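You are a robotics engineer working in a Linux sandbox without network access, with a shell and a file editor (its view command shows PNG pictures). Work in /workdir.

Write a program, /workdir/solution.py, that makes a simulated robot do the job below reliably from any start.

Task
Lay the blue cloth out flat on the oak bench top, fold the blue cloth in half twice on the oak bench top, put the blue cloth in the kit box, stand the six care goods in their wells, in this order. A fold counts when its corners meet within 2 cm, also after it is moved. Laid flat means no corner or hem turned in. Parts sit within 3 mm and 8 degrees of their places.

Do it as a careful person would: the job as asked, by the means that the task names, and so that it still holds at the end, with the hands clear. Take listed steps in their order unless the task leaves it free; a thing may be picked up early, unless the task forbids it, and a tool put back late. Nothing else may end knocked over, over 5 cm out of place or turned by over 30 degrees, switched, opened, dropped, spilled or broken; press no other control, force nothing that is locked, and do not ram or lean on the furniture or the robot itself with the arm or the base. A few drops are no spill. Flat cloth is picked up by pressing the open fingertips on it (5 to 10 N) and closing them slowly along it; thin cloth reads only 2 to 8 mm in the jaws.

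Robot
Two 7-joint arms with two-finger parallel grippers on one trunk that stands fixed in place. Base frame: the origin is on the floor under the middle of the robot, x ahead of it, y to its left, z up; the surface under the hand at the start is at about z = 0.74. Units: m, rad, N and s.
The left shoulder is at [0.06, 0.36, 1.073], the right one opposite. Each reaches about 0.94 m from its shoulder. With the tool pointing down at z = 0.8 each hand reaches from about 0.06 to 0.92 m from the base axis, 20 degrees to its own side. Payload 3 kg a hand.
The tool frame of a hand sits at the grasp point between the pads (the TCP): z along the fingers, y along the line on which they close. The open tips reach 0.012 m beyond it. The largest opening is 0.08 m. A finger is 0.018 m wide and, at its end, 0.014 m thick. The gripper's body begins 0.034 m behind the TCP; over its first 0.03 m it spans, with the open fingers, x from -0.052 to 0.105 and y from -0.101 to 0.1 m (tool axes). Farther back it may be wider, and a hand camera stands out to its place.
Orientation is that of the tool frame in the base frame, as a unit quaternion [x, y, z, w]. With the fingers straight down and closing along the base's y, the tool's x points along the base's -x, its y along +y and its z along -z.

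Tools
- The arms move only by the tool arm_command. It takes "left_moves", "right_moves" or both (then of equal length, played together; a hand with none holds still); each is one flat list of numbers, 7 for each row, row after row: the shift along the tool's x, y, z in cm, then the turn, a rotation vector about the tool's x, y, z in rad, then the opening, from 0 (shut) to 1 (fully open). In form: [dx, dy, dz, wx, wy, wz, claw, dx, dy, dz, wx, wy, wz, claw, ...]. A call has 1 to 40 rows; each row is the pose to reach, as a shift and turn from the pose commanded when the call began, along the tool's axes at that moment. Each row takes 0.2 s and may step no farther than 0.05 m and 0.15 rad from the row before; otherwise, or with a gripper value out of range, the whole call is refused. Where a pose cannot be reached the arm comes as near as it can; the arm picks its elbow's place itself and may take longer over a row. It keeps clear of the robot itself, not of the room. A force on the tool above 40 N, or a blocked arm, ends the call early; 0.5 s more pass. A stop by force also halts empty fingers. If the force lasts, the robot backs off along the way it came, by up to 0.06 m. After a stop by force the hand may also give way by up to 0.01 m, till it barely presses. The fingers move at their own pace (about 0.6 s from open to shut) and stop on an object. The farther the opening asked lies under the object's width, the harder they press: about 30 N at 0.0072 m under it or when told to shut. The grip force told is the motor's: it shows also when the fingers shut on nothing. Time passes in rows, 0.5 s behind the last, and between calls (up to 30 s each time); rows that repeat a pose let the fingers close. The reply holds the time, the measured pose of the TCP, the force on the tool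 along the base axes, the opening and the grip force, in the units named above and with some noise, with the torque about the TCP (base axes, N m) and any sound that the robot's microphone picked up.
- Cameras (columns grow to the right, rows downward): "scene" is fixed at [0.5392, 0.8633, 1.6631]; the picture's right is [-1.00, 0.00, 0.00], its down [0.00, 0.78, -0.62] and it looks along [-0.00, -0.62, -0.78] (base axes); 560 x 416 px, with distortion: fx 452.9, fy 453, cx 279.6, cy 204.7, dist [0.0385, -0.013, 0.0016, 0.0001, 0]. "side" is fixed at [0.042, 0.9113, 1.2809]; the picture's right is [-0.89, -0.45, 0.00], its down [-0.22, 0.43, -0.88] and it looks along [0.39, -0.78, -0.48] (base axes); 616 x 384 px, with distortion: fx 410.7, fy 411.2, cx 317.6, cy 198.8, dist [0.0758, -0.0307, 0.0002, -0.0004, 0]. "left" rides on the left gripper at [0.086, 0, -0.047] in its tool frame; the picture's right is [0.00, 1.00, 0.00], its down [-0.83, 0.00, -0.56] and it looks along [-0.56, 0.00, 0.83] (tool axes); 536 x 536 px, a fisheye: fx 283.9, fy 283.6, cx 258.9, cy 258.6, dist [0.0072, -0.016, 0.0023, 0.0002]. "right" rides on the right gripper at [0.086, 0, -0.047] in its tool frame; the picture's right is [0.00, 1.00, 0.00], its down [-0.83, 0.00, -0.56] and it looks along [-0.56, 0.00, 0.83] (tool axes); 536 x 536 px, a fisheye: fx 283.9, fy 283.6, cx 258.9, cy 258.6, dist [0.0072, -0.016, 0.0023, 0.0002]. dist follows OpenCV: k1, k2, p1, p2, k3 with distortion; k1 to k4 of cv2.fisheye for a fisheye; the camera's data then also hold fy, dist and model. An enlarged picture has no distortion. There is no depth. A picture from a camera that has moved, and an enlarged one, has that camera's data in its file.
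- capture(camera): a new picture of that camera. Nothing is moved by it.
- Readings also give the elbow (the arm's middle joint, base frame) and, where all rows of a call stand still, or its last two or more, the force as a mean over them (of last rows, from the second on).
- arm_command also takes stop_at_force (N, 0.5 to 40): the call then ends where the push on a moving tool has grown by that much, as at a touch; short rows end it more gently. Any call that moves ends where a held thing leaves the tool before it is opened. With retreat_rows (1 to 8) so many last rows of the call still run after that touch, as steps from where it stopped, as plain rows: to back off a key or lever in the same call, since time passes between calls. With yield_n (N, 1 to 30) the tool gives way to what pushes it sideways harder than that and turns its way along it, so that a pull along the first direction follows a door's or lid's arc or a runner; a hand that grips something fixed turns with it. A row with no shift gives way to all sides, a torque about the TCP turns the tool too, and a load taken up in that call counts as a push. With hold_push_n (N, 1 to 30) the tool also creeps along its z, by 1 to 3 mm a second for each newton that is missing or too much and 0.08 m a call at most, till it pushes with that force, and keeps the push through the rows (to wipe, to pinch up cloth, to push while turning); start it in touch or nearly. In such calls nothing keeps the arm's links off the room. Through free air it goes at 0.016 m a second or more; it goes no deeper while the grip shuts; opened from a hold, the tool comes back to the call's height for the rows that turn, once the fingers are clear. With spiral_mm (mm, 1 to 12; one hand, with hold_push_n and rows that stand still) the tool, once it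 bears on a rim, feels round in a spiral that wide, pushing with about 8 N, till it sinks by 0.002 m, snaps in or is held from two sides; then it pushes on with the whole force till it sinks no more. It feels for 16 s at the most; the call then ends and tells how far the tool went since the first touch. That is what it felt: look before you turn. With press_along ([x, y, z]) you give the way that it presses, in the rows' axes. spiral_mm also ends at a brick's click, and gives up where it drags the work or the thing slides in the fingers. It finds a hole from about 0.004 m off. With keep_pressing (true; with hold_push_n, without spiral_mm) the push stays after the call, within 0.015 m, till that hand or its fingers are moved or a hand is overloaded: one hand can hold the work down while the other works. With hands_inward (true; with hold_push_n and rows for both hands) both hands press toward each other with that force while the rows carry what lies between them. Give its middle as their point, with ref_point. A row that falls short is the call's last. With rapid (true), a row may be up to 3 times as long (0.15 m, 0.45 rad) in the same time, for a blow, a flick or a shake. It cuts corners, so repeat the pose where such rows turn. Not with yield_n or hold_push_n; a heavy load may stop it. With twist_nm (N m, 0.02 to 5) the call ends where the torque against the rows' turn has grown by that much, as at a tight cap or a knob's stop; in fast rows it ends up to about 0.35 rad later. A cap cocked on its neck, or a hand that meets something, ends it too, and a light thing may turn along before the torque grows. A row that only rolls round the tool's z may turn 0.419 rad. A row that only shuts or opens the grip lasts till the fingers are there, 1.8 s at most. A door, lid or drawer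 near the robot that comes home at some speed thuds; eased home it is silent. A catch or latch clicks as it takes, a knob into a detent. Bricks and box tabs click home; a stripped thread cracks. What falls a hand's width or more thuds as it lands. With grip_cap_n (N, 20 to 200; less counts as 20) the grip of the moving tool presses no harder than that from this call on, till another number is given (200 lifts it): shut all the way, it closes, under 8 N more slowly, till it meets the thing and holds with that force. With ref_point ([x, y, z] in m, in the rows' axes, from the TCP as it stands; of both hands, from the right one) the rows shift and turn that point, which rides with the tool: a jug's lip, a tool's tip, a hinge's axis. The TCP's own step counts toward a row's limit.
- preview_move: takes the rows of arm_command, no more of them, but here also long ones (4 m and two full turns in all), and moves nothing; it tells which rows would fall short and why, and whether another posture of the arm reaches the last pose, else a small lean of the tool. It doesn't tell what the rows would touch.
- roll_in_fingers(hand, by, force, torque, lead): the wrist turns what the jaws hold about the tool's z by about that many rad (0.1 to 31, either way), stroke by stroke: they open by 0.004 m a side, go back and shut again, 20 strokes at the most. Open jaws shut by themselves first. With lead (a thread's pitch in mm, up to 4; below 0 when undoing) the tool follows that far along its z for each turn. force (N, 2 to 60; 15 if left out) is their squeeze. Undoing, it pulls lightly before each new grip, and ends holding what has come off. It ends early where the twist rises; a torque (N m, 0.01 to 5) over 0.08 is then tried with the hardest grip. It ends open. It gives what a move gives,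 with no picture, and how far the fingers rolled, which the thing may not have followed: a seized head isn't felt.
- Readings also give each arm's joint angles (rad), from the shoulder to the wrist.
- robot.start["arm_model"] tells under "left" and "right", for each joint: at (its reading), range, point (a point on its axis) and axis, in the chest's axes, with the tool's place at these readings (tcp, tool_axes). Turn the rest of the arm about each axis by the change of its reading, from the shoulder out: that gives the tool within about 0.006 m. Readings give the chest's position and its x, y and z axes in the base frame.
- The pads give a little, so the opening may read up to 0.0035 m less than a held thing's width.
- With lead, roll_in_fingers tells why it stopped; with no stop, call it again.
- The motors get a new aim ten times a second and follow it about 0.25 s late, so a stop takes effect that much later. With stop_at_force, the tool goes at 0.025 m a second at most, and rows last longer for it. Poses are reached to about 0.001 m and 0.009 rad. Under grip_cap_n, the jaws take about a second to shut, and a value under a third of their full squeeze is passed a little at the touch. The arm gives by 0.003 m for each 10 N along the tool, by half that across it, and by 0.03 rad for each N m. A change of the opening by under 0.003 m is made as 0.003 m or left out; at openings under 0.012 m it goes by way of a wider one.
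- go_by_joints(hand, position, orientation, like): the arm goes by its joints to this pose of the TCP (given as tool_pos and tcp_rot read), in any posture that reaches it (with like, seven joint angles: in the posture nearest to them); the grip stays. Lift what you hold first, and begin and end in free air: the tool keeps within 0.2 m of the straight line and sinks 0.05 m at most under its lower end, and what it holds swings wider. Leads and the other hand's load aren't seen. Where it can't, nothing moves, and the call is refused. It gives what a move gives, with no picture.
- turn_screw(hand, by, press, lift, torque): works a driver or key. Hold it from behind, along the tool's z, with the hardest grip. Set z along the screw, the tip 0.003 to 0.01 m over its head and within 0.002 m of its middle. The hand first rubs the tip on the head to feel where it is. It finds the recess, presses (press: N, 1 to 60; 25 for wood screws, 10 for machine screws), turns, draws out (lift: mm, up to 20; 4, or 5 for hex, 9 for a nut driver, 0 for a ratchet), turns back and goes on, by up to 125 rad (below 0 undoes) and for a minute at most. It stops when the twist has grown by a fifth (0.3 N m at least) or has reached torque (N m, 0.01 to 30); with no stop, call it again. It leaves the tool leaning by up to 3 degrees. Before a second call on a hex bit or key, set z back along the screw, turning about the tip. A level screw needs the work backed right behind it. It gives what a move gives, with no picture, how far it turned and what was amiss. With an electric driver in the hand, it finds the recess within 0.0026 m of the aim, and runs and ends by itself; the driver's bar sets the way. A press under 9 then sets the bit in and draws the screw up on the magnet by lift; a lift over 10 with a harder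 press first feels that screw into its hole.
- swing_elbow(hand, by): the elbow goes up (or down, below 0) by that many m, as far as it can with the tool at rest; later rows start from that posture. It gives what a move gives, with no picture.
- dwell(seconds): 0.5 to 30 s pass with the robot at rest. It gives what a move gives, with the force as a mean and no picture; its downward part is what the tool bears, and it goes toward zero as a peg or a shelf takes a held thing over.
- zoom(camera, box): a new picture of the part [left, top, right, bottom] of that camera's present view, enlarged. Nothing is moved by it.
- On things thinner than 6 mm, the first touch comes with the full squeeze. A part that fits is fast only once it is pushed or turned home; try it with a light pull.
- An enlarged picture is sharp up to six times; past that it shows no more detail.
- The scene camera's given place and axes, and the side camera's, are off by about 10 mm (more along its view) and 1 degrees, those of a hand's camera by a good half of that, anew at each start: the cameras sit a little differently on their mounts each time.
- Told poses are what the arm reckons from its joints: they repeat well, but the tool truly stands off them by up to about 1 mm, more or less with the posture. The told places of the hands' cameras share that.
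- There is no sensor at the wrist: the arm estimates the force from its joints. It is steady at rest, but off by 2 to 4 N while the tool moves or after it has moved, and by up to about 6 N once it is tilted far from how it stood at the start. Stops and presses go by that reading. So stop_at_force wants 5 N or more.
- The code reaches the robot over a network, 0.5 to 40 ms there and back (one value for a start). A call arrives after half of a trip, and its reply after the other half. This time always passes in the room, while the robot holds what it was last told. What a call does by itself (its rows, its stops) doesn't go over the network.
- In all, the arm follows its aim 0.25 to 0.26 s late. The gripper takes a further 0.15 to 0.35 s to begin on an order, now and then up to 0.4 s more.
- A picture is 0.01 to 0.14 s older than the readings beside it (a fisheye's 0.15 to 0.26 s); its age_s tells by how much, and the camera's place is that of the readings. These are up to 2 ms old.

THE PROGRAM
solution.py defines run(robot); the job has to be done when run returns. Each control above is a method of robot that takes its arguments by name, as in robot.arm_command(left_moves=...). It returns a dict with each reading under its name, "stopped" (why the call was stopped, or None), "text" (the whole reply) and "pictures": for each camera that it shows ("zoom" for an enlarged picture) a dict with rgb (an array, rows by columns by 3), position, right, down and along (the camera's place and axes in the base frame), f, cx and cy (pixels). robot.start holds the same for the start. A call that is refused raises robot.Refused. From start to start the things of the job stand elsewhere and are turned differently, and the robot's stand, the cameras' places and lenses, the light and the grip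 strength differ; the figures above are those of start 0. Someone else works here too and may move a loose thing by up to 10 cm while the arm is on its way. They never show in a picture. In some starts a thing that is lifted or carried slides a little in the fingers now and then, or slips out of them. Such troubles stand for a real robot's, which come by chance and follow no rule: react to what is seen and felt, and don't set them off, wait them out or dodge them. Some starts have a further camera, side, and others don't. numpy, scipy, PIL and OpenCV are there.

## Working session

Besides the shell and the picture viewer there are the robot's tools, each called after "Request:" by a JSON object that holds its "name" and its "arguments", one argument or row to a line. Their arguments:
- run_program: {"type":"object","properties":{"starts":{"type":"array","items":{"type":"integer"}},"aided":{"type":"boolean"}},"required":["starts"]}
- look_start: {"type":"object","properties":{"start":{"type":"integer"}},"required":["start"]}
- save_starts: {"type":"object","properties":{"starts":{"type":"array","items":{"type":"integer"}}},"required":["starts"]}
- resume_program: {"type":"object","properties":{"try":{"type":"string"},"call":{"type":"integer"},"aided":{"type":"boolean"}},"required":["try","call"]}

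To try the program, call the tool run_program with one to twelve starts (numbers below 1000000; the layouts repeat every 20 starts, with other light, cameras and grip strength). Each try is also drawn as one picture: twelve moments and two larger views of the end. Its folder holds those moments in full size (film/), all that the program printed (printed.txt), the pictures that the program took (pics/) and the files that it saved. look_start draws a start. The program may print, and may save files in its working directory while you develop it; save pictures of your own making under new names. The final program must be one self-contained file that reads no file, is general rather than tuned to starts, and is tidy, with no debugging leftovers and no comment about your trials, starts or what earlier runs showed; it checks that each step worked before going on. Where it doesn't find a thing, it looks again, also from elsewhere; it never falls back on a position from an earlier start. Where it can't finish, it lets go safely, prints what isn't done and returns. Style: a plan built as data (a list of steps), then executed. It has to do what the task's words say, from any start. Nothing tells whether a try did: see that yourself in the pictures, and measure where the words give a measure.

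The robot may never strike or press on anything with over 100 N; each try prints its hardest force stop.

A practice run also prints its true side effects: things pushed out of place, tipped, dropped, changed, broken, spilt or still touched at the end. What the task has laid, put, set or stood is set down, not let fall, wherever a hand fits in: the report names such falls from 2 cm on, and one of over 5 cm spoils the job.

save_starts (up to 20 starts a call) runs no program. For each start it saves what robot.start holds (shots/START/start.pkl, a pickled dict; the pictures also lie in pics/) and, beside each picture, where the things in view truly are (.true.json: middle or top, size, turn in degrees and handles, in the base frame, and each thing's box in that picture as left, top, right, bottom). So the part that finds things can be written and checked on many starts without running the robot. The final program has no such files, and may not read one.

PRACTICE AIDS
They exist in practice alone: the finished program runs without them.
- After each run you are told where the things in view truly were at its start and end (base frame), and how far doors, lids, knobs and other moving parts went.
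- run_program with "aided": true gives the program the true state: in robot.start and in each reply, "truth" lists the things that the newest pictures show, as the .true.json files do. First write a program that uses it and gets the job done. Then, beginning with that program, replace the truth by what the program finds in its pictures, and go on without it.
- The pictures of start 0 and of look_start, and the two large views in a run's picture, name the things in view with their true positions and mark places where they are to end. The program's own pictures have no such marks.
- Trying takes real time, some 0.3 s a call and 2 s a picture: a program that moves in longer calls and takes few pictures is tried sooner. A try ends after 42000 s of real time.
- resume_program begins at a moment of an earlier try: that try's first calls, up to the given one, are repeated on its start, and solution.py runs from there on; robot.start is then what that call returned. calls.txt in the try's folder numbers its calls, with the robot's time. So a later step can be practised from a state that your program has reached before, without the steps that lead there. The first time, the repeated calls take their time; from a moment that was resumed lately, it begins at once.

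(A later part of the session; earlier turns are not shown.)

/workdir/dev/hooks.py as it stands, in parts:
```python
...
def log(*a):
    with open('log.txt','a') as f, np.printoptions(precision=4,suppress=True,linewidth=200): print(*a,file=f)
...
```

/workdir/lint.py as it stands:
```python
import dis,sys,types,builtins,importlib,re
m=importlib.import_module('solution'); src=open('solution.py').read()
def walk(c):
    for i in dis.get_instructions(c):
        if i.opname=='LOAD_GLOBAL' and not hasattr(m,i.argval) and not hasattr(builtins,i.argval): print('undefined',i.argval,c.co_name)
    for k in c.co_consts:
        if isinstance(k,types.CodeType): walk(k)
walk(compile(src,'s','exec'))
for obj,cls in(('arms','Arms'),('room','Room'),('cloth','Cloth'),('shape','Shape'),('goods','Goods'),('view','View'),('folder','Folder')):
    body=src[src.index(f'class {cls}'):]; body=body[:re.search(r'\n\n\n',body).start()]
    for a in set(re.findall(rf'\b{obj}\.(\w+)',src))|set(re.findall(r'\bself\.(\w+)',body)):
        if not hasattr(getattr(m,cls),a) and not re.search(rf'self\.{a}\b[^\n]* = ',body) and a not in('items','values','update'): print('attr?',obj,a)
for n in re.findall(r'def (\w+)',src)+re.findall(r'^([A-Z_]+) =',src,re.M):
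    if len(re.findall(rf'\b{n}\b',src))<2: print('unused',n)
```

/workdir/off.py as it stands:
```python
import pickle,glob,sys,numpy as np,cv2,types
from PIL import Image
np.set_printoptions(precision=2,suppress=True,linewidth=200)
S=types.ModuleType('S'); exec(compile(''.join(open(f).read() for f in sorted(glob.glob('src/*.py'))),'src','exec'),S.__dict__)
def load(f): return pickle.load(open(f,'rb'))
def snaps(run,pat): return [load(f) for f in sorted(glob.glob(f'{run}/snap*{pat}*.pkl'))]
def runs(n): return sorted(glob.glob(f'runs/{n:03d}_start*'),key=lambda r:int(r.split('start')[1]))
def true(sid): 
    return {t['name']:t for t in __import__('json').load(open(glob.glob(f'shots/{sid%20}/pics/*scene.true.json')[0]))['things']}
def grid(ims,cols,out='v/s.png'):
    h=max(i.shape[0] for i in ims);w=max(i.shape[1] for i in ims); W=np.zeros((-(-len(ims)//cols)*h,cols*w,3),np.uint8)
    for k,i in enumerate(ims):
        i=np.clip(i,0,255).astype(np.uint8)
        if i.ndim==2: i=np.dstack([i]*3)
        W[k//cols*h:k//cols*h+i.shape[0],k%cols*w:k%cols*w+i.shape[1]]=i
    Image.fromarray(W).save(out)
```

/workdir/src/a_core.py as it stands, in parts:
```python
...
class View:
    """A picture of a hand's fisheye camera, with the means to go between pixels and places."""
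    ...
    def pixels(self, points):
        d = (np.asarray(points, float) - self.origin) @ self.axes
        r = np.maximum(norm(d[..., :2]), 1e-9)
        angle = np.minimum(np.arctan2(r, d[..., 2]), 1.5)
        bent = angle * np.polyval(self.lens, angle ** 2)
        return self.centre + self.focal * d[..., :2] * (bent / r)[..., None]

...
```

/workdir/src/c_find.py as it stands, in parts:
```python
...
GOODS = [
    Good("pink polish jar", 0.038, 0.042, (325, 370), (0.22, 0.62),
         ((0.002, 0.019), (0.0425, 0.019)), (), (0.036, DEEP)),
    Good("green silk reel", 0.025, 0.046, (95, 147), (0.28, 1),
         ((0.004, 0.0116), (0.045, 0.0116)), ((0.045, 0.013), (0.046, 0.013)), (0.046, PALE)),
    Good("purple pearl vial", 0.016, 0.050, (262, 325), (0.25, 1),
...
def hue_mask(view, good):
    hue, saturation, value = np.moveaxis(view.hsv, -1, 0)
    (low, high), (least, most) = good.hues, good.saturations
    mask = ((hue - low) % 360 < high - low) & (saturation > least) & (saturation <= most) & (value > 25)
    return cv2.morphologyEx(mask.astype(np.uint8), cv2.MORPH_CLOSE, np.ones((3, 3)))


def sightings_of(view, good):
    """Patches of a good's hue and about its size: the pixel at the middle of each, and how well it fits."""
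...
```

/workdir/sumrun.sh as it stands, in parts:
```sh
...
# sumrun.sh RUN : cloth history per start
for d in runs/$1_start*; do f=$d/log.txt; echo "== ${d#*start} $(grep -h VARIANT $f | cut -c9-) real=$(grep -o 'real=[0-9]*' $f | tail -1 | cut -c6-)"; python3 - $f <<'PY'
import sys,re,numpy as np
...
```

```bash
cd /workdir; sed -n '617,636p' runs/039_start48/log.txt | sed 's/L=\[[^R]*R=/R=/; s/real=[0-9]* //; s/(\[\[.*//' | cut -c1-200; python3 - <<'E'
import pickle,glob
for f in sorted(glob.glob('/workdir/runs/039_start48/snap*wax-well*'))[:4]+sorted(glob.glob('/workdir/runs/039_start48/snap*yellow-well*'))[:5]:
    s=pickle.load(open(f,'rb'))['st']; print(f[-40:],s['right_tool_pos'],s['right_elbow'],s['right_joint angles'])
E
grep -n '^470 \|^469 ' runs/039_start48/calls.txt; ls runs/039_start48/film | head -20
```

```text
#463  n=23  clk=842.7 R=[0.4897, 0.1085, 0.899, 0.8375, 0.4402, 0.4835] F=[-1.3, 2.9, 0.2] o=0.019 g=26.5
#464  n=4  clk=844.0 R=[0.4905, 0.1089, 0.8085, 0.8242, 0.4455, 0.4859] F=[-1.1, 1.3, -0.1] o=0.019 g=25.2
#465  n=1  clk=844.7 R=[0.4902, 0.1084, 0.8085, 0.8281, 0.4485, 0.4773] F=[-0.8, 1.1, -0.4] o=0.019 g=26.4
#466  n=14 {'stop_at_force': 6} clk=848.1 R=[0.4896, 0.109, 0.7802, 0.8242, 0.4455, 0.4859] F=[-1.5, 1.7, 1.3] o=0.019 g=25.8 STOP stopped in row 14 (right hand): the force on the tool changed by as m
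#467  n=1  clk=849.2 R=[0.4895, 0.109, 0.7801, 0.8242, 0.4455, 0.4859] F=[-1.3, 1.9, 0.1] o=0.029 g=0.0
#468  n=3  clk=850.3 R=[0.4901, 0.1091, 0.8199, 0.8242, 0.4455, 0.4859] F=[-0.3, 0.8, -0.6] o=0.029 g=0.0
#469  n=2  clk=851.2 R=[0.4893, 0.1083, 0.9003, 0.8242, 0.4455, 0.4859] F=[-0.8, 1.2, -0.3] o=0.029 g=0.0
#470  n=12  clk=854.2 R=[0.5298, -0.0844, 0.9805, 0.3356, -0.0533, 0.2065] F=[0.2, 2.2, 0.4] o=0.08 g=0.1 STOP stopped in row 9 (right hand): the arm was blocked (forearm on something outside); the co
FAILED stopped on the way: stopped in row 9 (right hand): the arm was blocked (forearm on something outside); the commanded pose is now the measured one
#471  n=1  clk=854.9 R=[0.5299, -0.0842, 0.9807, 0.3356, -0.0533, 0.2065] F=[0.3, 2.1, 0.5] o=0.08 g=0.0
STEP stand the yellow wax stick in its well call 471
#472  n=8  clk=857.0 R=[0.5604, -0.216, 1.0335, 0.0, -0.3987, -0.002] F=[0.2, 0.1, 0.6] o=0.08 g=0.1
#473 snap99 right see_stand-yellow-well 
#474 go_by_joints n=0 {'hand': 'right', 'position': [0.5604, -0.216, 1.0335], 'orientation': [0.0, 0.9801936073580682, -0.001000197558528662, -0.19803911658867088], 'like': [0.2801989919538505, 0.489,
#475  n=8  clk=862.5 R=[0.4989, 0.035, 1.0348, -0.0041, -0.4026, 0.0069] F=[1.1, 0.3, 1.5] o=0.08 g=0.0
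#476 snap100 right see_stand-yellow-well 
#477  n=20  clk=867.2 R=[0.4613, -0.2201, 1.0337, 2.3015, 0.181, 0.0025] F=[0.1, 0.9, 0.6] o=0.08 g=0.1
#478  n=8  clk=868.6 R=[0.4545, -0.2578, 1.0332, 2.6502, 0.2749, -0.0007] F=[-2.0, 1.3, 0.2] o=0.08 g=0.0 STOP stopped in row 5 (right hand): the arm was blocked (forearm on something outside); the co
FAILED stopped on the way: stopped in row 5 (right hand): the arm was blocked (forearm on something outside); the commanded pose is now the measured one
#479  n=1  clk=869.3 R=[0.4545, -0.2579, 1.0333, 2.6502, 0.2749, -0.0007] F=[-2.0, 1.2, 0.2] o=0.08 g=0.1
/snap091_see_stand-yellow-well_right.pkl [0.5611, -0.215, 1.0333] [0.198, -0.3329, 1.3679] [0.099, 0.192, 0.155, 1.878, 0.07, 1.459, 0.241]
/snap092_see_stand-yellow-well_right.pkl [0.3853, -0.1808, 0.9007] [0.069, -0.334, 1.3978] [0.246, -0.201, 0.281, 2.81, 0.108, 0.527, -0.361]
/snap093_see_stand-yellow-well_right.pkl [0.4493, -0.1189, 0.8798] [0.1591, -0.31, 1.3801] [0.234, 0.093, 0.312, 2.538, -0.059, 0.524, -0.201]
/snap094_see_stand-yellow-well_right.pkl [0.3871, -0.1791, 0.7945] [0.1971, -0.308, 1.3649] [0.232, 0.213, 0.237, 2.693, -0.639, 0.391, -0.548]
/snap095_see_stand-yellow-well_right.pkl [0.5605, -0.2151, 1.0331] [0.1989, -0.333, 1.368] [0.108, 0.192, 0.147, 1.876, 0.073, 1.463, 0.236]
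469:469 851.2 s arm_command
470:470 854.2 s arm_command
00_0s.png
01_54s.png
02_89s.png
03_147s.png
04_210s.png
05_333s.png
06_464s.png
07_682s.png
08_801s.png
09_989s.png
10_1157s.png
11_1396s.png
```

View /workdir/runs/039_start48/film.png

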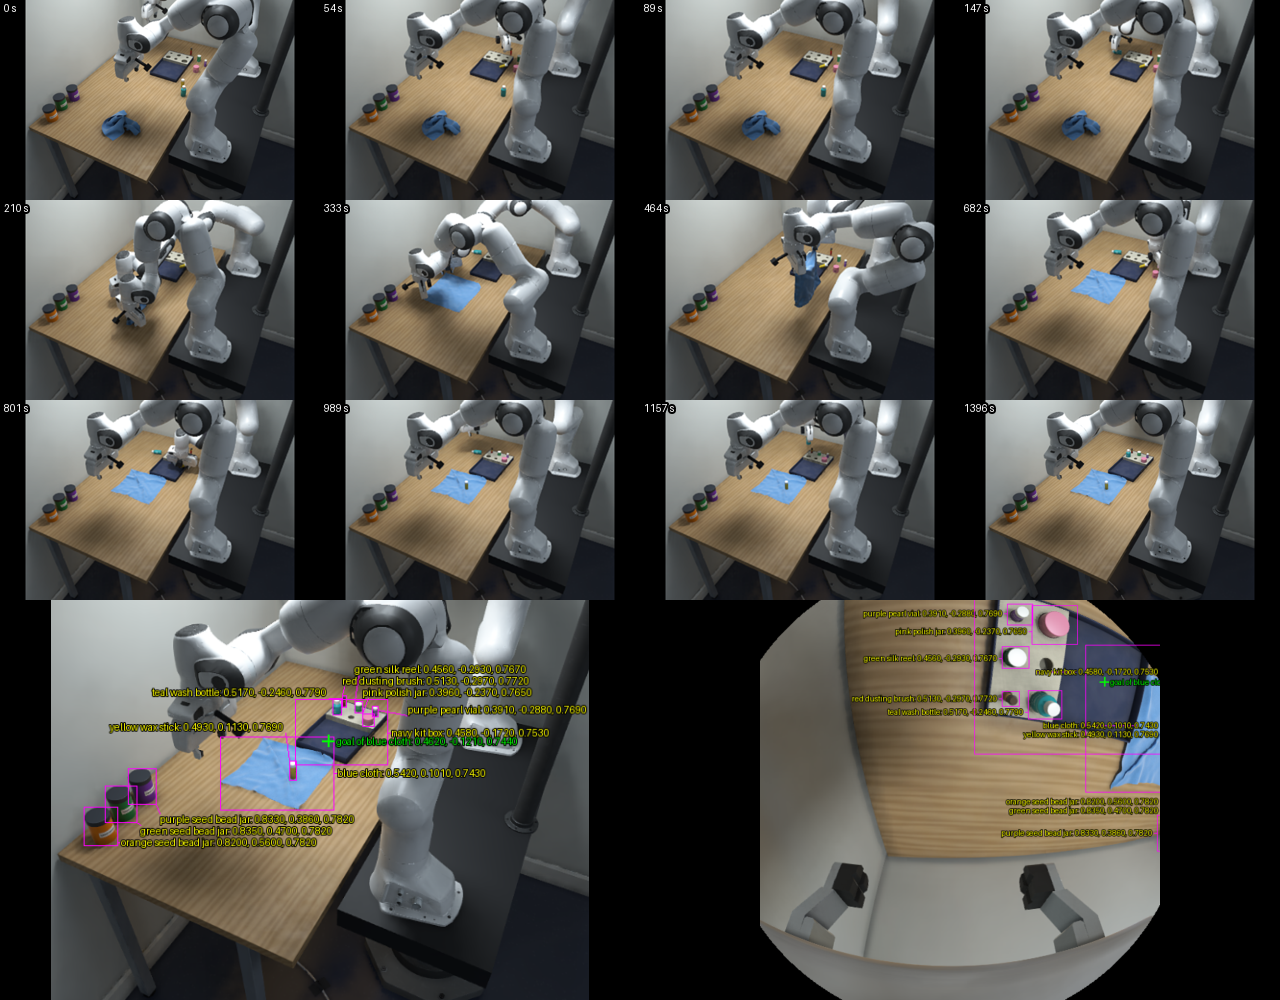

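```bash
cd /workdir; cat > t31.py <<'E'
from off import *
import re
for run in runs(37)+runs(39):
    l=[l for l in open(run+'/log.txt') if l.startswith('edges')]
    if not l: continue
    v=list(map(float,re.findall(r'-?\d+\.\d*',l[0]))); o=[]
    for f in sorted(glob.glob(run+'/snap*right.pkl')):
        s=load(f)['st']; o.append((round(s['right_elbow'][1]-v[2],3),f.split('snap')[1][:-10],s['right_joint angles'][2]))
    print(run[-2:],'near %.2f right %.2f'%(v[0],v[2]),sorted(o)[:2])
ims=[]
for n in(99,100):
    d=load(glob.glob(f'runs/039_start48/snap{n:03d}*')[0]); v=S.View(d['pic'],d['mount']); g=S.GOODS[3]; u=np.int32(v.pixels([.493,.113,.765])); print(u,S.sightings_of(v,g),v.hsv[u[1]-3:u[1]+4:3,u[0]-3:u[0]+4:3].reshape(-1,3).tolist().__repr__()[:0],v.hsv[u[1],u[0]])
    ims+=[cv2.resize(cv2.getRectSubPix(i,(70,70),(float(u[0]),float(u[1]))),(280,280),interpolation=0) for i in(v.colour,np.float32(S.hue_mask(v,g)*255))]
grid(ims,4)
E
python3 t31.py; grep -h go_by_joints runs/039_start54/log.txt | sed 's/.*real=/real=/' | cut -c1-120 | head -3
```

```text
20 near 0.34 right -0.64 [(0.214, '063_see_stand-yellow-well', 0.117), (0.217, '062_see_stand-yellow-well', 0.096)]
21 near 0.39 right -0.74 [(0.294, '104_see_stand-purple-well', -0.068), (0.298, '105_see_stand-purple-well', -0.059)]
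22 near 0.24 right -0.69 [(0.239, '016_see_get-yellow-way', -0.696), (0.267, '030_see_get-yellow-way', -0.543)]
23 near 0.34 right -0.59 [(0.203, '008_see_look-the-bench', -0.005), (0.204, '088_see_stand-pink-well', -0.04)]
24 near 0.39 right -0.69 [(0.264, '058_see_stand-purple-well', -0.115), (0.275, '059_see_stand-purple-well', -0.115)]
25 near 0.29 right -0.54 [(0.129, '062_see_stand-teal-well', -0.321), (0.153, '008_see_look-the-bench', -0.01)]
27 near 0.24 right -0.69 [(0.26, '119_see_stand-teal-well', 0.309), (0.26, '120_see_stand-teal-well', 0.295)]
28 near 0.18 right -0.54 [(0.148, '008_', -0.038), (0.183, '013_', -0.005)]
32 near 0.44 right -0.59 [(0.207, '008_see_look-the-bench', -0.005), (0.228, '045_see_stand-purple-well', -0.7)]
33 near 0.44 right -0.64 [(0.251, '065_see_stand-purple-well', -0.136), (0.256, '063_see_stand-purple-well', -0.145)]
36 near 0.29 right -0.79 [(0.293, '057_see_stand-purple-well', 0.571), (0.342, '076_see_stand-yellow-well', -0.215)]
37 near 0.29 right -0.54 [(0.117, '110_see_stand-purple-well', -0.923), (0.117, '120_see_stand-purple-well', -1.124)]
48 near 0.19 right -0.54 [(0.102, '099_see_stand-yellow-well', 1.265), (0.113, '159_see_stand-yellow-well', -0.298)]
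49 near 0.29 right -0.69 [(0.253, '060_see_have-good-well', 0.483), (0.257, '039_see_stand-green-well', 0.031)]
50 near 0.39 right -0.74 [(0.28, '098_see_stand-yellow-well', 0.031), (0.282, '099_see_stand-yellow-well', 0.044)]
52 near 0.44 right -0.59 [(0.202, '008_see_look-the-bench', -0.017), (0.243, '004_see_look-the-bench', -0.009)]
53 near 0.44 right -0.64 [(0.214, '066_see_stand-purple-well', 0.059), (0.216, '071_see_stand-purple-well', 0.829)]
54 near 0.34 right -0.69 [(0.233, '047_see_stand-purple-well', 0.227), (0.237, '048_see_stand-purple-well', 0.188)]
55 near 0.44 right -0.64 [(0.147, '173_see_stand-green-well', 0.707), (0.155, '169_see_stand-green-well', 0.66)]
56 near 0.29 right -0.79 [(0.295, '057_see_stand-yellow-well', 1.234), (0.33, '056_see_stand-purple-well', 0.447)]
57 near 0.29 right -0.54 [(0.153, '008_see_look-the-bench', -0.003), (0.159, '042_see_stand-green-well', -0.232)]
58 near 0.34 right -0.59 [(0.205, '008_see_look-the-bench', -0.014), (0.211, '067_see_stand-red-well', -0.23)]
59 near 0.29 right -0.69 [(0.264, '053_see_stand-green-well', -0.126), (0.268, '019_top', -1.005)]
[471 207] []  [ 55.36   0.65 137.09]
[314 246] []  [176.8    0.01 206.13]
real=114 clk=35.2 R=[0.6217, -0.3643, 1.0339, -0.002, -0.3968, -0.0036] F=[-1.7, -1.5, 0.5] o=0.0801 g=0.0
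real=1756 clk=341.2 R=[0.5088, 0.1138, 1.0406, 1.565, 0.0001, -0.4522] F=[-0.6, -1.5, -0.3] o=0.0801 g=0.1
real=1951 clk=371.9 R=[0.58, -0.3603, 0.9599, 1.568, 0.0028, -0.0] F=[-0.8, -0.5, 0.2] o=0.0801 g=0.1
```

View /workdir/v/s.png

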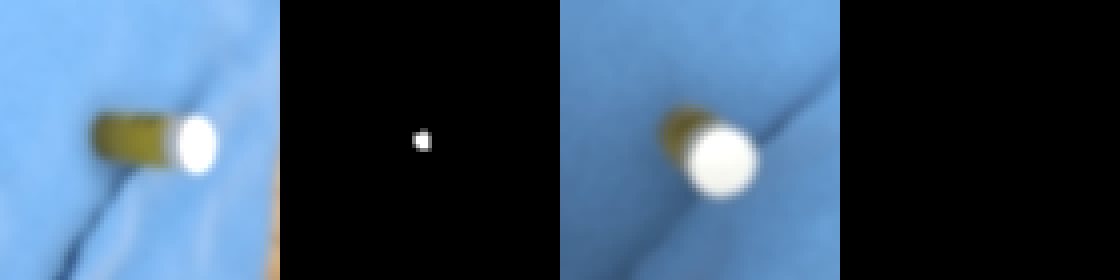

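```bash
cd /workdir && wc -l src/*.py dev/*.py && cat build.sh && cat src/a_core.py
```

```text
   361 src/a_core.py
    63 src/b_bench.py
   207 src/c_find.py
   107 src/d_shape.py
   161 src/e_room.py
   294 src/f_goods.py
   387 src/g_cloth.py
    59 src/h_plan.py
    19 dev/e1.py
     7 dev/e10.py
    16 dev/e11.py
    52 dev/e12.py
    16 dev/e2.py
    64 dev/e3.py
    42 dev/e4.py
    18 dev/e5.py
    22 dev/e6.py
    43 dev/e7.py
    25 dev/e8.py
    68 dev/e9.py
    76 dev/fold.py
    40 dev/full.py
    19 dev/goods_test.py
    40 dev/hooks.py
   120 dev/lib.py
    22 dev/res.py
    37 dev/x.py
    22 dev/y.py
    13 dev/z.py
  2420 total
#!/bin/sh
cd /workdir; F=""; for n in "$@"; do F="$F dev/$n.py"; done; cat src/[a-y]*.py dev/hooks.py $F > solution.py; python3 lint.py
"""Spread a cloth, fold it twice, put it in the kit box and stand six care goods in their wells."""
from collections import Counter, namedtuple
from contextlib import suppress
from functools import partial
from itertools import combinations, permutations, product

import cv2
import numpy as np
from scipy.optimize import least_squares, minimize
from scipy.spatial.transform import Rotation

HANDS = ("left", "right")
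SHOULDER = {"left": np.array([0.06, 0.36, 1.073]), "right": np.array([0.06, -0.36, 1.073])}
SIDE = {"left": 1, "right": -1}
BENCH_Z = 0.74
TIP = 0.012                     # the fingertips reach this far beyond the TCP
FULL_GAP = 0.08
CLEAR_Z = 0.90                  # a TCP this high passes over everything on the bench
CAMERA_ON_TOOL = np.array([0.086, 0.0, -0.047])

# yaw: the way the hand's camera faces; lean: the way the fingers point (rad); gap: jaw opening
Pose = namedtuple("Pose", "x y z yaw lean_x lean_y gap", defaults=(0.0, 0.0, 0.0, FULL_GAP))


class Trouble(Exception):
    """A motion or a step did not come out as planned."""


# ---------------------------------------------------------------- geometry

def unit(angle):
    return np.array([np.cos(angle), np.sin(angle)])


def heading(v):
    return float(np.arctan2(v[1], v[0]))


def norm(v):
    return np.linalg.norm(v, axis=-1)


def wrap(angle, centre=0.0, period=2 * np.pi):
    return (angle - centre + period / 2) % period - period / 2 + centre


def turned(v, angle):
    return np.asarray(v) @ np.array([unit(angle), unit(angle + np.pi / 2)])


def at_height(xy, z):
    xy = np.asarray(xy, float)
    return np.concatenate([xy, np.broadcast_to(z, xy.shape[:-1])[..., None]], -1)


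def xy_of(pose):
    return np.array(pose[:2])


def shifted(pose, by, dz=0.0):
    return pose._replace(x=pose.x + by[0], y=pose.y + by[1], z=pose.z + dz)


def rotation_of(pose):
    return (Rotation.from_rotvec([pose.lean_y, -pose.lean_x, 0])
            * Rotation.from_euler("z", pose.yaw) * Rotation.from_quat([0, 1, 0, 0]))


def middle_yaw(hand, xy):
    """The yaw at which the last joint is in the middle of its range."""
    return heading(np.asarray(xy) - SHOULDER[hand][:2]) - SIDE[hand] * np.pi / 4


def wrist_of(hand, pose):
    """From the shoulder to the wrist, with the elbow up."""
    along = rotation_of(pose).apply([0, 0, 1])
    flange = np.array(pose[:3]) - 0.21 * along - SHOULDER[hand]
    outward = at_height(unit(heading(flange)), 0.0)
    outward -= along * (outward @ along)
    return flange - 0.088 * outward / norm(outward)


def in_reach(hand, pose):
    return 0.222 < norm(wrist_of(hand, pose)) < 0.70 and abs(pose.yaw - middle_yaw(hand, pose[:2])) < 2.65


def within_reach(hand, pose):
    """The pose, leant towards or away from the shoulder as little as it takes to reach it."""
    outward = unit(heading(xy_of(pose) - SHOULDER[hand][:2]))
    for lean in sorted(np.arange(-0.7, 0.9, 0.05), key=abs):
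        leant = pose._replace(lean_x=pose.lean_x + lean * outward[0], lean_y=pose.lean_y + lean * outward[1])
        if 0.235 < norm(wrist_of(hand, leant)) < 0.69:
            return leant
    return pose


def arm_balls(hand, pose):
    """Balls that cover a hand and its forearm, as rows of x, y, z and radius."""
    on_tool = np.array([(0, y, -0.065, 0.04) for y in np.linspace(-0.07, 0.07, 5)]
                       + [(x, 0, -0.055, 0.027) for x in (-0.028, 0.05, 0.085)]
                       + [(0, 0, z, 0.055) for z in (-0.13, -0.17, -0.21, -0.25)])
    wrist = wrist_of(hand, pose)
    sag = np.sqrt(max(0.365 ** 2 - norm(wrist / 2) ** 2, 0.0))
    forearm = SHOULDER[hand] + np.linspace(wrist, 0.45 * wrist + [0, 0, sag], 8)
    return np.vstack([np.c_[rotation_of(pose).apply(on_tool[:, :3]) + pose[:3], on_tool[:, 3]],
                      at_height(forearm, 0.075)])


def room_between(a, b):
    """The least room between two sets of balls."""
    return (norm(a[:, None, :3] - b[:, :3]) - a[:, 3:] - b[:, 3]).min()


def pitched(xy, z, yaw, pitch, gap=FULL_GAP):
    """A pose whose fingers lean about the line on which they close; above 0 away from the camera."""
    return Pose(*xy, z, yaw, *(pitch * unit(yaw)), gap)


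def pitch_of(pose):
    return float(unit(pose.yaw) @ pose[4:6])


def hand_points(pose):
    """Points over the underside of a hand: fingers, body and camera."""
    fingers = [(x, side * (pose.gap / 2 + t * thick), z) for x in (-0.009, 0.009) for side in (-1, 1)
               for t in (0, 0.5, 1) for z, thick in ((TIP, 0.014), (-0.008, 0.014), (-0.022, 0.026))]
    body = list(product(np.linspace(-0.033, 0.033, 5), np.linspace(-0.103, 0.103, 14), [-0.034]))
    stalks = list(product([-0.052, 0.066, 0.085, 0.105], [-0.025, 0, 0.025], [-0.034]))
    wrist = [(*(0.06 * unit(a)), -0.12) for a in np.arange(8) * np.pi / 4]
    return rotation_of(pose).apply(fingers + body + stalks + wrist) + pose[:3]


def clearance(pose, posts, walls):
    """The least room between a hand and the walls or upright posts (rows of x, y, radius, top)."""
    points = hand_points(pose)
    room = np.maximum(norm(points[:, None, :2] - posts[:, :2]) - posts[:, 2], points[:, 2:] - posts[:, 3])
    return min(room.min(initial=1.0), walls[0] - points[:, 0].max(), points[:, 1].min() - walls[1],
               points[:, 2].min(where=np.arange(len(points)) >= 36, initial=1.0) - BENCH_Z)


def camera_place(pose):
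    return rotation_of(pose).apply(CAMERA_ON_TOOL) + pose[:3]


def view_pose(hand, xy, yaw, height, lean=0.3):
    """The pose that puts the hand's camera at this height as nearly over xy as it gets, looking nearly straight down."""
    pose = pitched((0, 0), 0, yaw, -lean)
    x, y, z = at_height(xy, BENCH_Z + height) - camera_place(pose)
    pose = pose._replace(x=x, y=y, z=z)
    outward = unit(heading(xy_of(pose) - SHOULDER[hand][:2]))
    nearby = (shifted(pose, by * outward) for by in sorted(np.arange(-0.4, 0.2, 0.01), key=abs))
    return next((near for near in nearby if 0.25 < norm(wrist_of(hand, near)) < 0.67), pose)


# ---------------------------------------------------------------- cameras

OAK = np.array([190.0, 155.0, 110.0])


def balanced(rgb):
    """The picture, smoothed a little and scaled so that the bench top has its usual colour."""
    image = cv2.GaussianBlur(np.asarray(rgb, np.float32), (0, 0), 0.7)
    r, g, b = np.moveaxis(image, -1, 0)
    oak = (r > 50) & (r > g) & (g > 1.08 * b) & (r > 1.25 * b)
    gain = OAK / np.median(image[oak], axis=0) if oak.sum() > 500 else 1.0
    return (image * gain).astype(np.float32)


def warmth(colour):
    """About 0.26 on oak, near 0 on grey things, below 0 on blue ones."""
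    return (colour[..., 0] - colour[..., 2]) / (colour[..., 0] + colour[..., 2] + 10)


def largest_blob(mask):
    _, labels, stats, _ = cv2.connectedComponentsWithStats(mask.astype(np.uint8))
    return labels == 1 + np.argmax(stats[1:, cv2.CC_STAT_AREA]) if len(stats) > 1 else labels > 0


def outlines(mask, low, grain):
    """The outer outlines of a plan's mask, as places, with their areas."""
    found = cv2.findContours(mask.astype(np.uint8), cv2.RETR_EXTERNAL, cv2.CHAIN_APPROX_NONE)[0]
    return [(c[:, 0, ::-1] * grain + low, cv2.contourArea(c) * grain ** 2) for c in found]


class View:
    """A picture of a hand's fisheye camera, with the means to go between pixels and places."""

    def __init__(self, picture, mount=np.zeros(6)):
        self.picture = picture
        self.colour = balanced(picture["rgb"])
        self.hsv = cv2.cvtColor(self.colour, cv2.COLOR_RGB2HSV)
        self.focal = np.array([picture["f"], picture.get("fy", picture["f"])])
        self.centre = np.array([picture["cx"], picture["cy"]])
        self.lens = np.r_[picture["dist"][::-1], 1.0]
        self.remount(mount)

    def remount(self, mount):
        """Corrects the told camera place by a shift and a turn, both in the camera's axes."""
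        told = np.array([self.picture[k] for k in ("right", "down", "along")], float).T
        self.origin = np.array(self.picture["position"], float) + told @ mount[:3]
        self.axes = told @ Rotation.from_rotvec(mount[3:]).as_matrix()

    def pixels(self, points):
        d = (np.asarray(points, float) - self.origin) @ self.axes
        r = np.maximum(norm(d[..., :2]), 1e-9)
        angle = np.minimum(np.arctan2(r, d[..., 2]), 1.5)
        bent = angle * np.polyval(self.lens, angle ** 2)
        return self.centre + self.focal * d[..., :2] * (bent / r)[..., None]

    def rays(self, pixels):
        d = (np.asarray(pixels, float) - self.centre) / self.focal
        bent = np.maximum(norm(d), 1e-9)
        angle = bent
        for _ in range(5):
            angle = bent / np.polyval(self.lens, angle ** 2)
        return at_height(d * (np.sin(angle) / bent)[..., None], np.cos(angle)) @ self.axes.T

    def places(self, pixels, z):
        """Where the rays of these pixels meet the level plane at height z."""
        rays = self.rays(pixels)
        return self.origin[:2] + rays[..., :2] * (z - self.origin[2]) / np.minimum(rays[..., 2:], -1e-3)

    def sample(self, image, points):
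        """The values of an image-sized array at a two-dimensional array of points."""
        uv = self.pixels(points).astype(np.float32)
        return cv2.remap(image, uv[..., 0], uv[..., 1], cv2.INTER_LINEAR)

    def plan(self, low, high, z, grain):
        """The level plane at height z seen from above: cell [i, j] lies at low + grain * (i, j)."""
        grid = np.meshgrid(*(np.arange(a, b, grain) for a, b in zip(low, high)), indexing="ij")
        return self.sample(self.colour, at_height(np.stack(grid, -1), z))


# ---------------------------------------------------------------- arms

class Arms:
    """Moves the hands through poses given in the base frame and keeps the latest readings."""

    def __init__(self, robot):
        self.robot = robot
        self.readings = dict(robot.start)
        self.asked_gap = {h: FULL_GAP if self.gap(h) > FULL_GAP / 2 else 0.0 for h in HANDS}
        self.mount = {h: np.zeros(6) for h in HANDS}
        self.walls = (np.inf, -np.inf)          # x of the wall ahead, y of the wall on the right

    def call(self, control, **arguments):
        try:
            reply = getattr(self.robot, control)(**arguments)
        except self.robot.Refused as refusal:
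            raise Trouble(f"{control} was refused: {refusal}")
        self.readings.update(reply)
        return reply

    def gap(self, hand):
        return float(self.readings[hand + "_opening"])

    def force(self, hand):
        return np.array(self.readings[hand + "_force"], float)

    def pose(self, hand):
        position = self.readings[hand + "_tool_pos"]
        rotation = Rotation.from_quat(self.readings[hand + "_tcp_rot"])
        along = rotation.apply([0, 0, 1])
        lean = unit(heading(along)) * np.arctan2(norm(along[:2]), -along[2])
        upright = Rotation.from_rotvec([-lean[1], lean[0], 0]) * rotation
        yaw = wrap(heading(upright.apply([-1, 0, 0])), middle_yaw(hand, position[:2]))
        return Pose(*position, yaw, *lean, self.asked_gap[hand])

    def span(self):
        return norm(xy_of(self.pose("left")) - xy_of(self.pose("right")))

    def look(self, hand):
        return View(self.call("capture", camera=hand)["pictures"][hand], self.mount[hand])

    def rows(self, hand, poses):
        now = self.pose(hand)
        back = rotation_of(now).inv()
        return [round(float(v), 5) for p in poses
                for v in (*back.apply(np.subtract(p[:3], now[:3])) * 100,
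                          *(back * rotation_of(p)).as_rotvec(), np.clip(p.gap / FULL_GAP, 0, 1))]

    def move(self, ways, step=0.045, lead=0, rest=0, **options):
        """Takes each hand through its list of poses, together. Returns why it stopped, or None."""
        last = {h: self.pose(h) for h in ways}
        paths = {h: [last[h]] * lead for h in ways}
        for i in range(max(map(len, ways.values()))):
            goal = {h: way[min(i, len(way) - 1)] for h, way in ways.items()}
            change = {h: np.subtract(goal[h], last[h]) for h in ways}
            count = int(np.ceil(max(max(norm(c[:3]) / step, norm(c[3:6]) / 0.13) for c in change.values())))
            if count == 0 and (i == 0 or any(c[6] for c in change.values())):
                count = 1
            for h in ways:
                paths[h] += [Pose(*(last[h] + change[h] * (k + 1) / count))._replace(gap=goal[h].gap)
                             for k in range(count)]
            last = goal
        paths = {h: path + path[-1:] * rest for h, path in paths.items()}
        rows = 40 if all(np.ptp([p.yaw for p in path]) < 2.6 for path in paths.values()) else 20
        for i in range(0, max(map(len, paths.values())), rows):
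            part = {h: path[i:i + rows] for h, path in paths.items()}
            reply = self.call("arm_command", **{h + "_moves": self.rows(h, part[h]) for h in ways}, **options)
            self.asked_gap.update({h: part[h][-1].gap for h in ways})
            if reply["stopped"]:
                return reply["stopped"]
        return None

    def go(self, ways, within=0.015, **options):
        """Like move, but the hands have to arrive."""
        stopped = self.move(ways, **options)
        if stopped:
            raise Trouble(f"stopped on the way: {stopped}")
        for hand, way in ways.items():
            miss = np.subtract(self.pose(hand), way[-1])
            if norm(miss[:3]) > within or norm(miss[3:6]) > 10 * within:
                raise Trouble(f"the {hand} hand fell short")

    def route(self, hand, goal):
        """Up, off the walls, round the shoulder rather than past it, and down to the goal."""
        def inside(pose):
            return pose._replace(x=min(pose.x, self.walls[0] - 0.14), y=max(pose.y, self.walls[1] + 0.14))

        start, end = (p._replace(z=max(p.z, CLEAR_Z)) for p in (self.pose(hand), goal))
        half = Pose(*np.add(inside(start), inside(end)) / 2)._replace(gap=goal.gap)
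        out = [xy_of(p) - SHOULDER[hand][:2] for p in (half, start, end)]
        detour = max(0.0, min(0.36, (norm(out[1]) + norm(out[2])) / 2) - norm(out[0]))
        return [start, inside(start), shifted(half, unit(heading(out[0])) * detour), inside(end), end, goal]

    def travel(self, goals, **options):
        self.go({h: self.route(h, goal) for h, goal in goals.items()}, **options)

    def look_from(self, hand, pose, others=None):
        """A picture from about this pose, high over the bench, while the other hand may go elsewhere."""
        goals = {**(others or {}), hand: pose}
        self.travel(goals, within=0.06, rest=1)
        view = self.look(hand)
        for moved in goals:
            self.unwind(moved)
        return view

    def part_hands(self):
        """Moves the hands up and away from each other, as far as they will go."""
        across = unit(heading(xy_of(self.pose("left")) - xy_of(self.pose("right")))) + [0, 1]
        for hand in HANDS * 2:
            self.move({hand: [shifted(self.pose(hand), 0.02 * SIDE[hand] * across, 0.03)]})

    def unwind(self, hand):
        """Brings an elbow that has strayed sideways back over the line from the shoulder to the hand, if that is high up."""
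        joints, pose = self.readings[hand + "_joint angles"], self.pose(hand)
        outward = heading(xy_of(pose) - SHOULDER[hand][:2])
        if abs(joints[2]) > 0.45 and pose.z > CLEAR_Z + 0.03:
            like = [-SIDE[hand] * outward, joints[1], 0, joints[3], 0, joints[5], SIDE[hand] * (pose.yaw - outward)]
            with suppress(Trouble):
                self.call("go_by_joints", hand=hand, position=[float(v) for v in pose[:3]],
                          orientation=rotation_of(pose).as_quat().tolist(), like=[float(v) for v in like])

    def set_gap(self, hands, gap, **options):
        self.move({h: [self.pose(h)._replace(gap=gap)] for h in hands}, **options)


def parked(hand):
    return Pose(0.56, 0.38 * SIDE[hand], 1.02)
```

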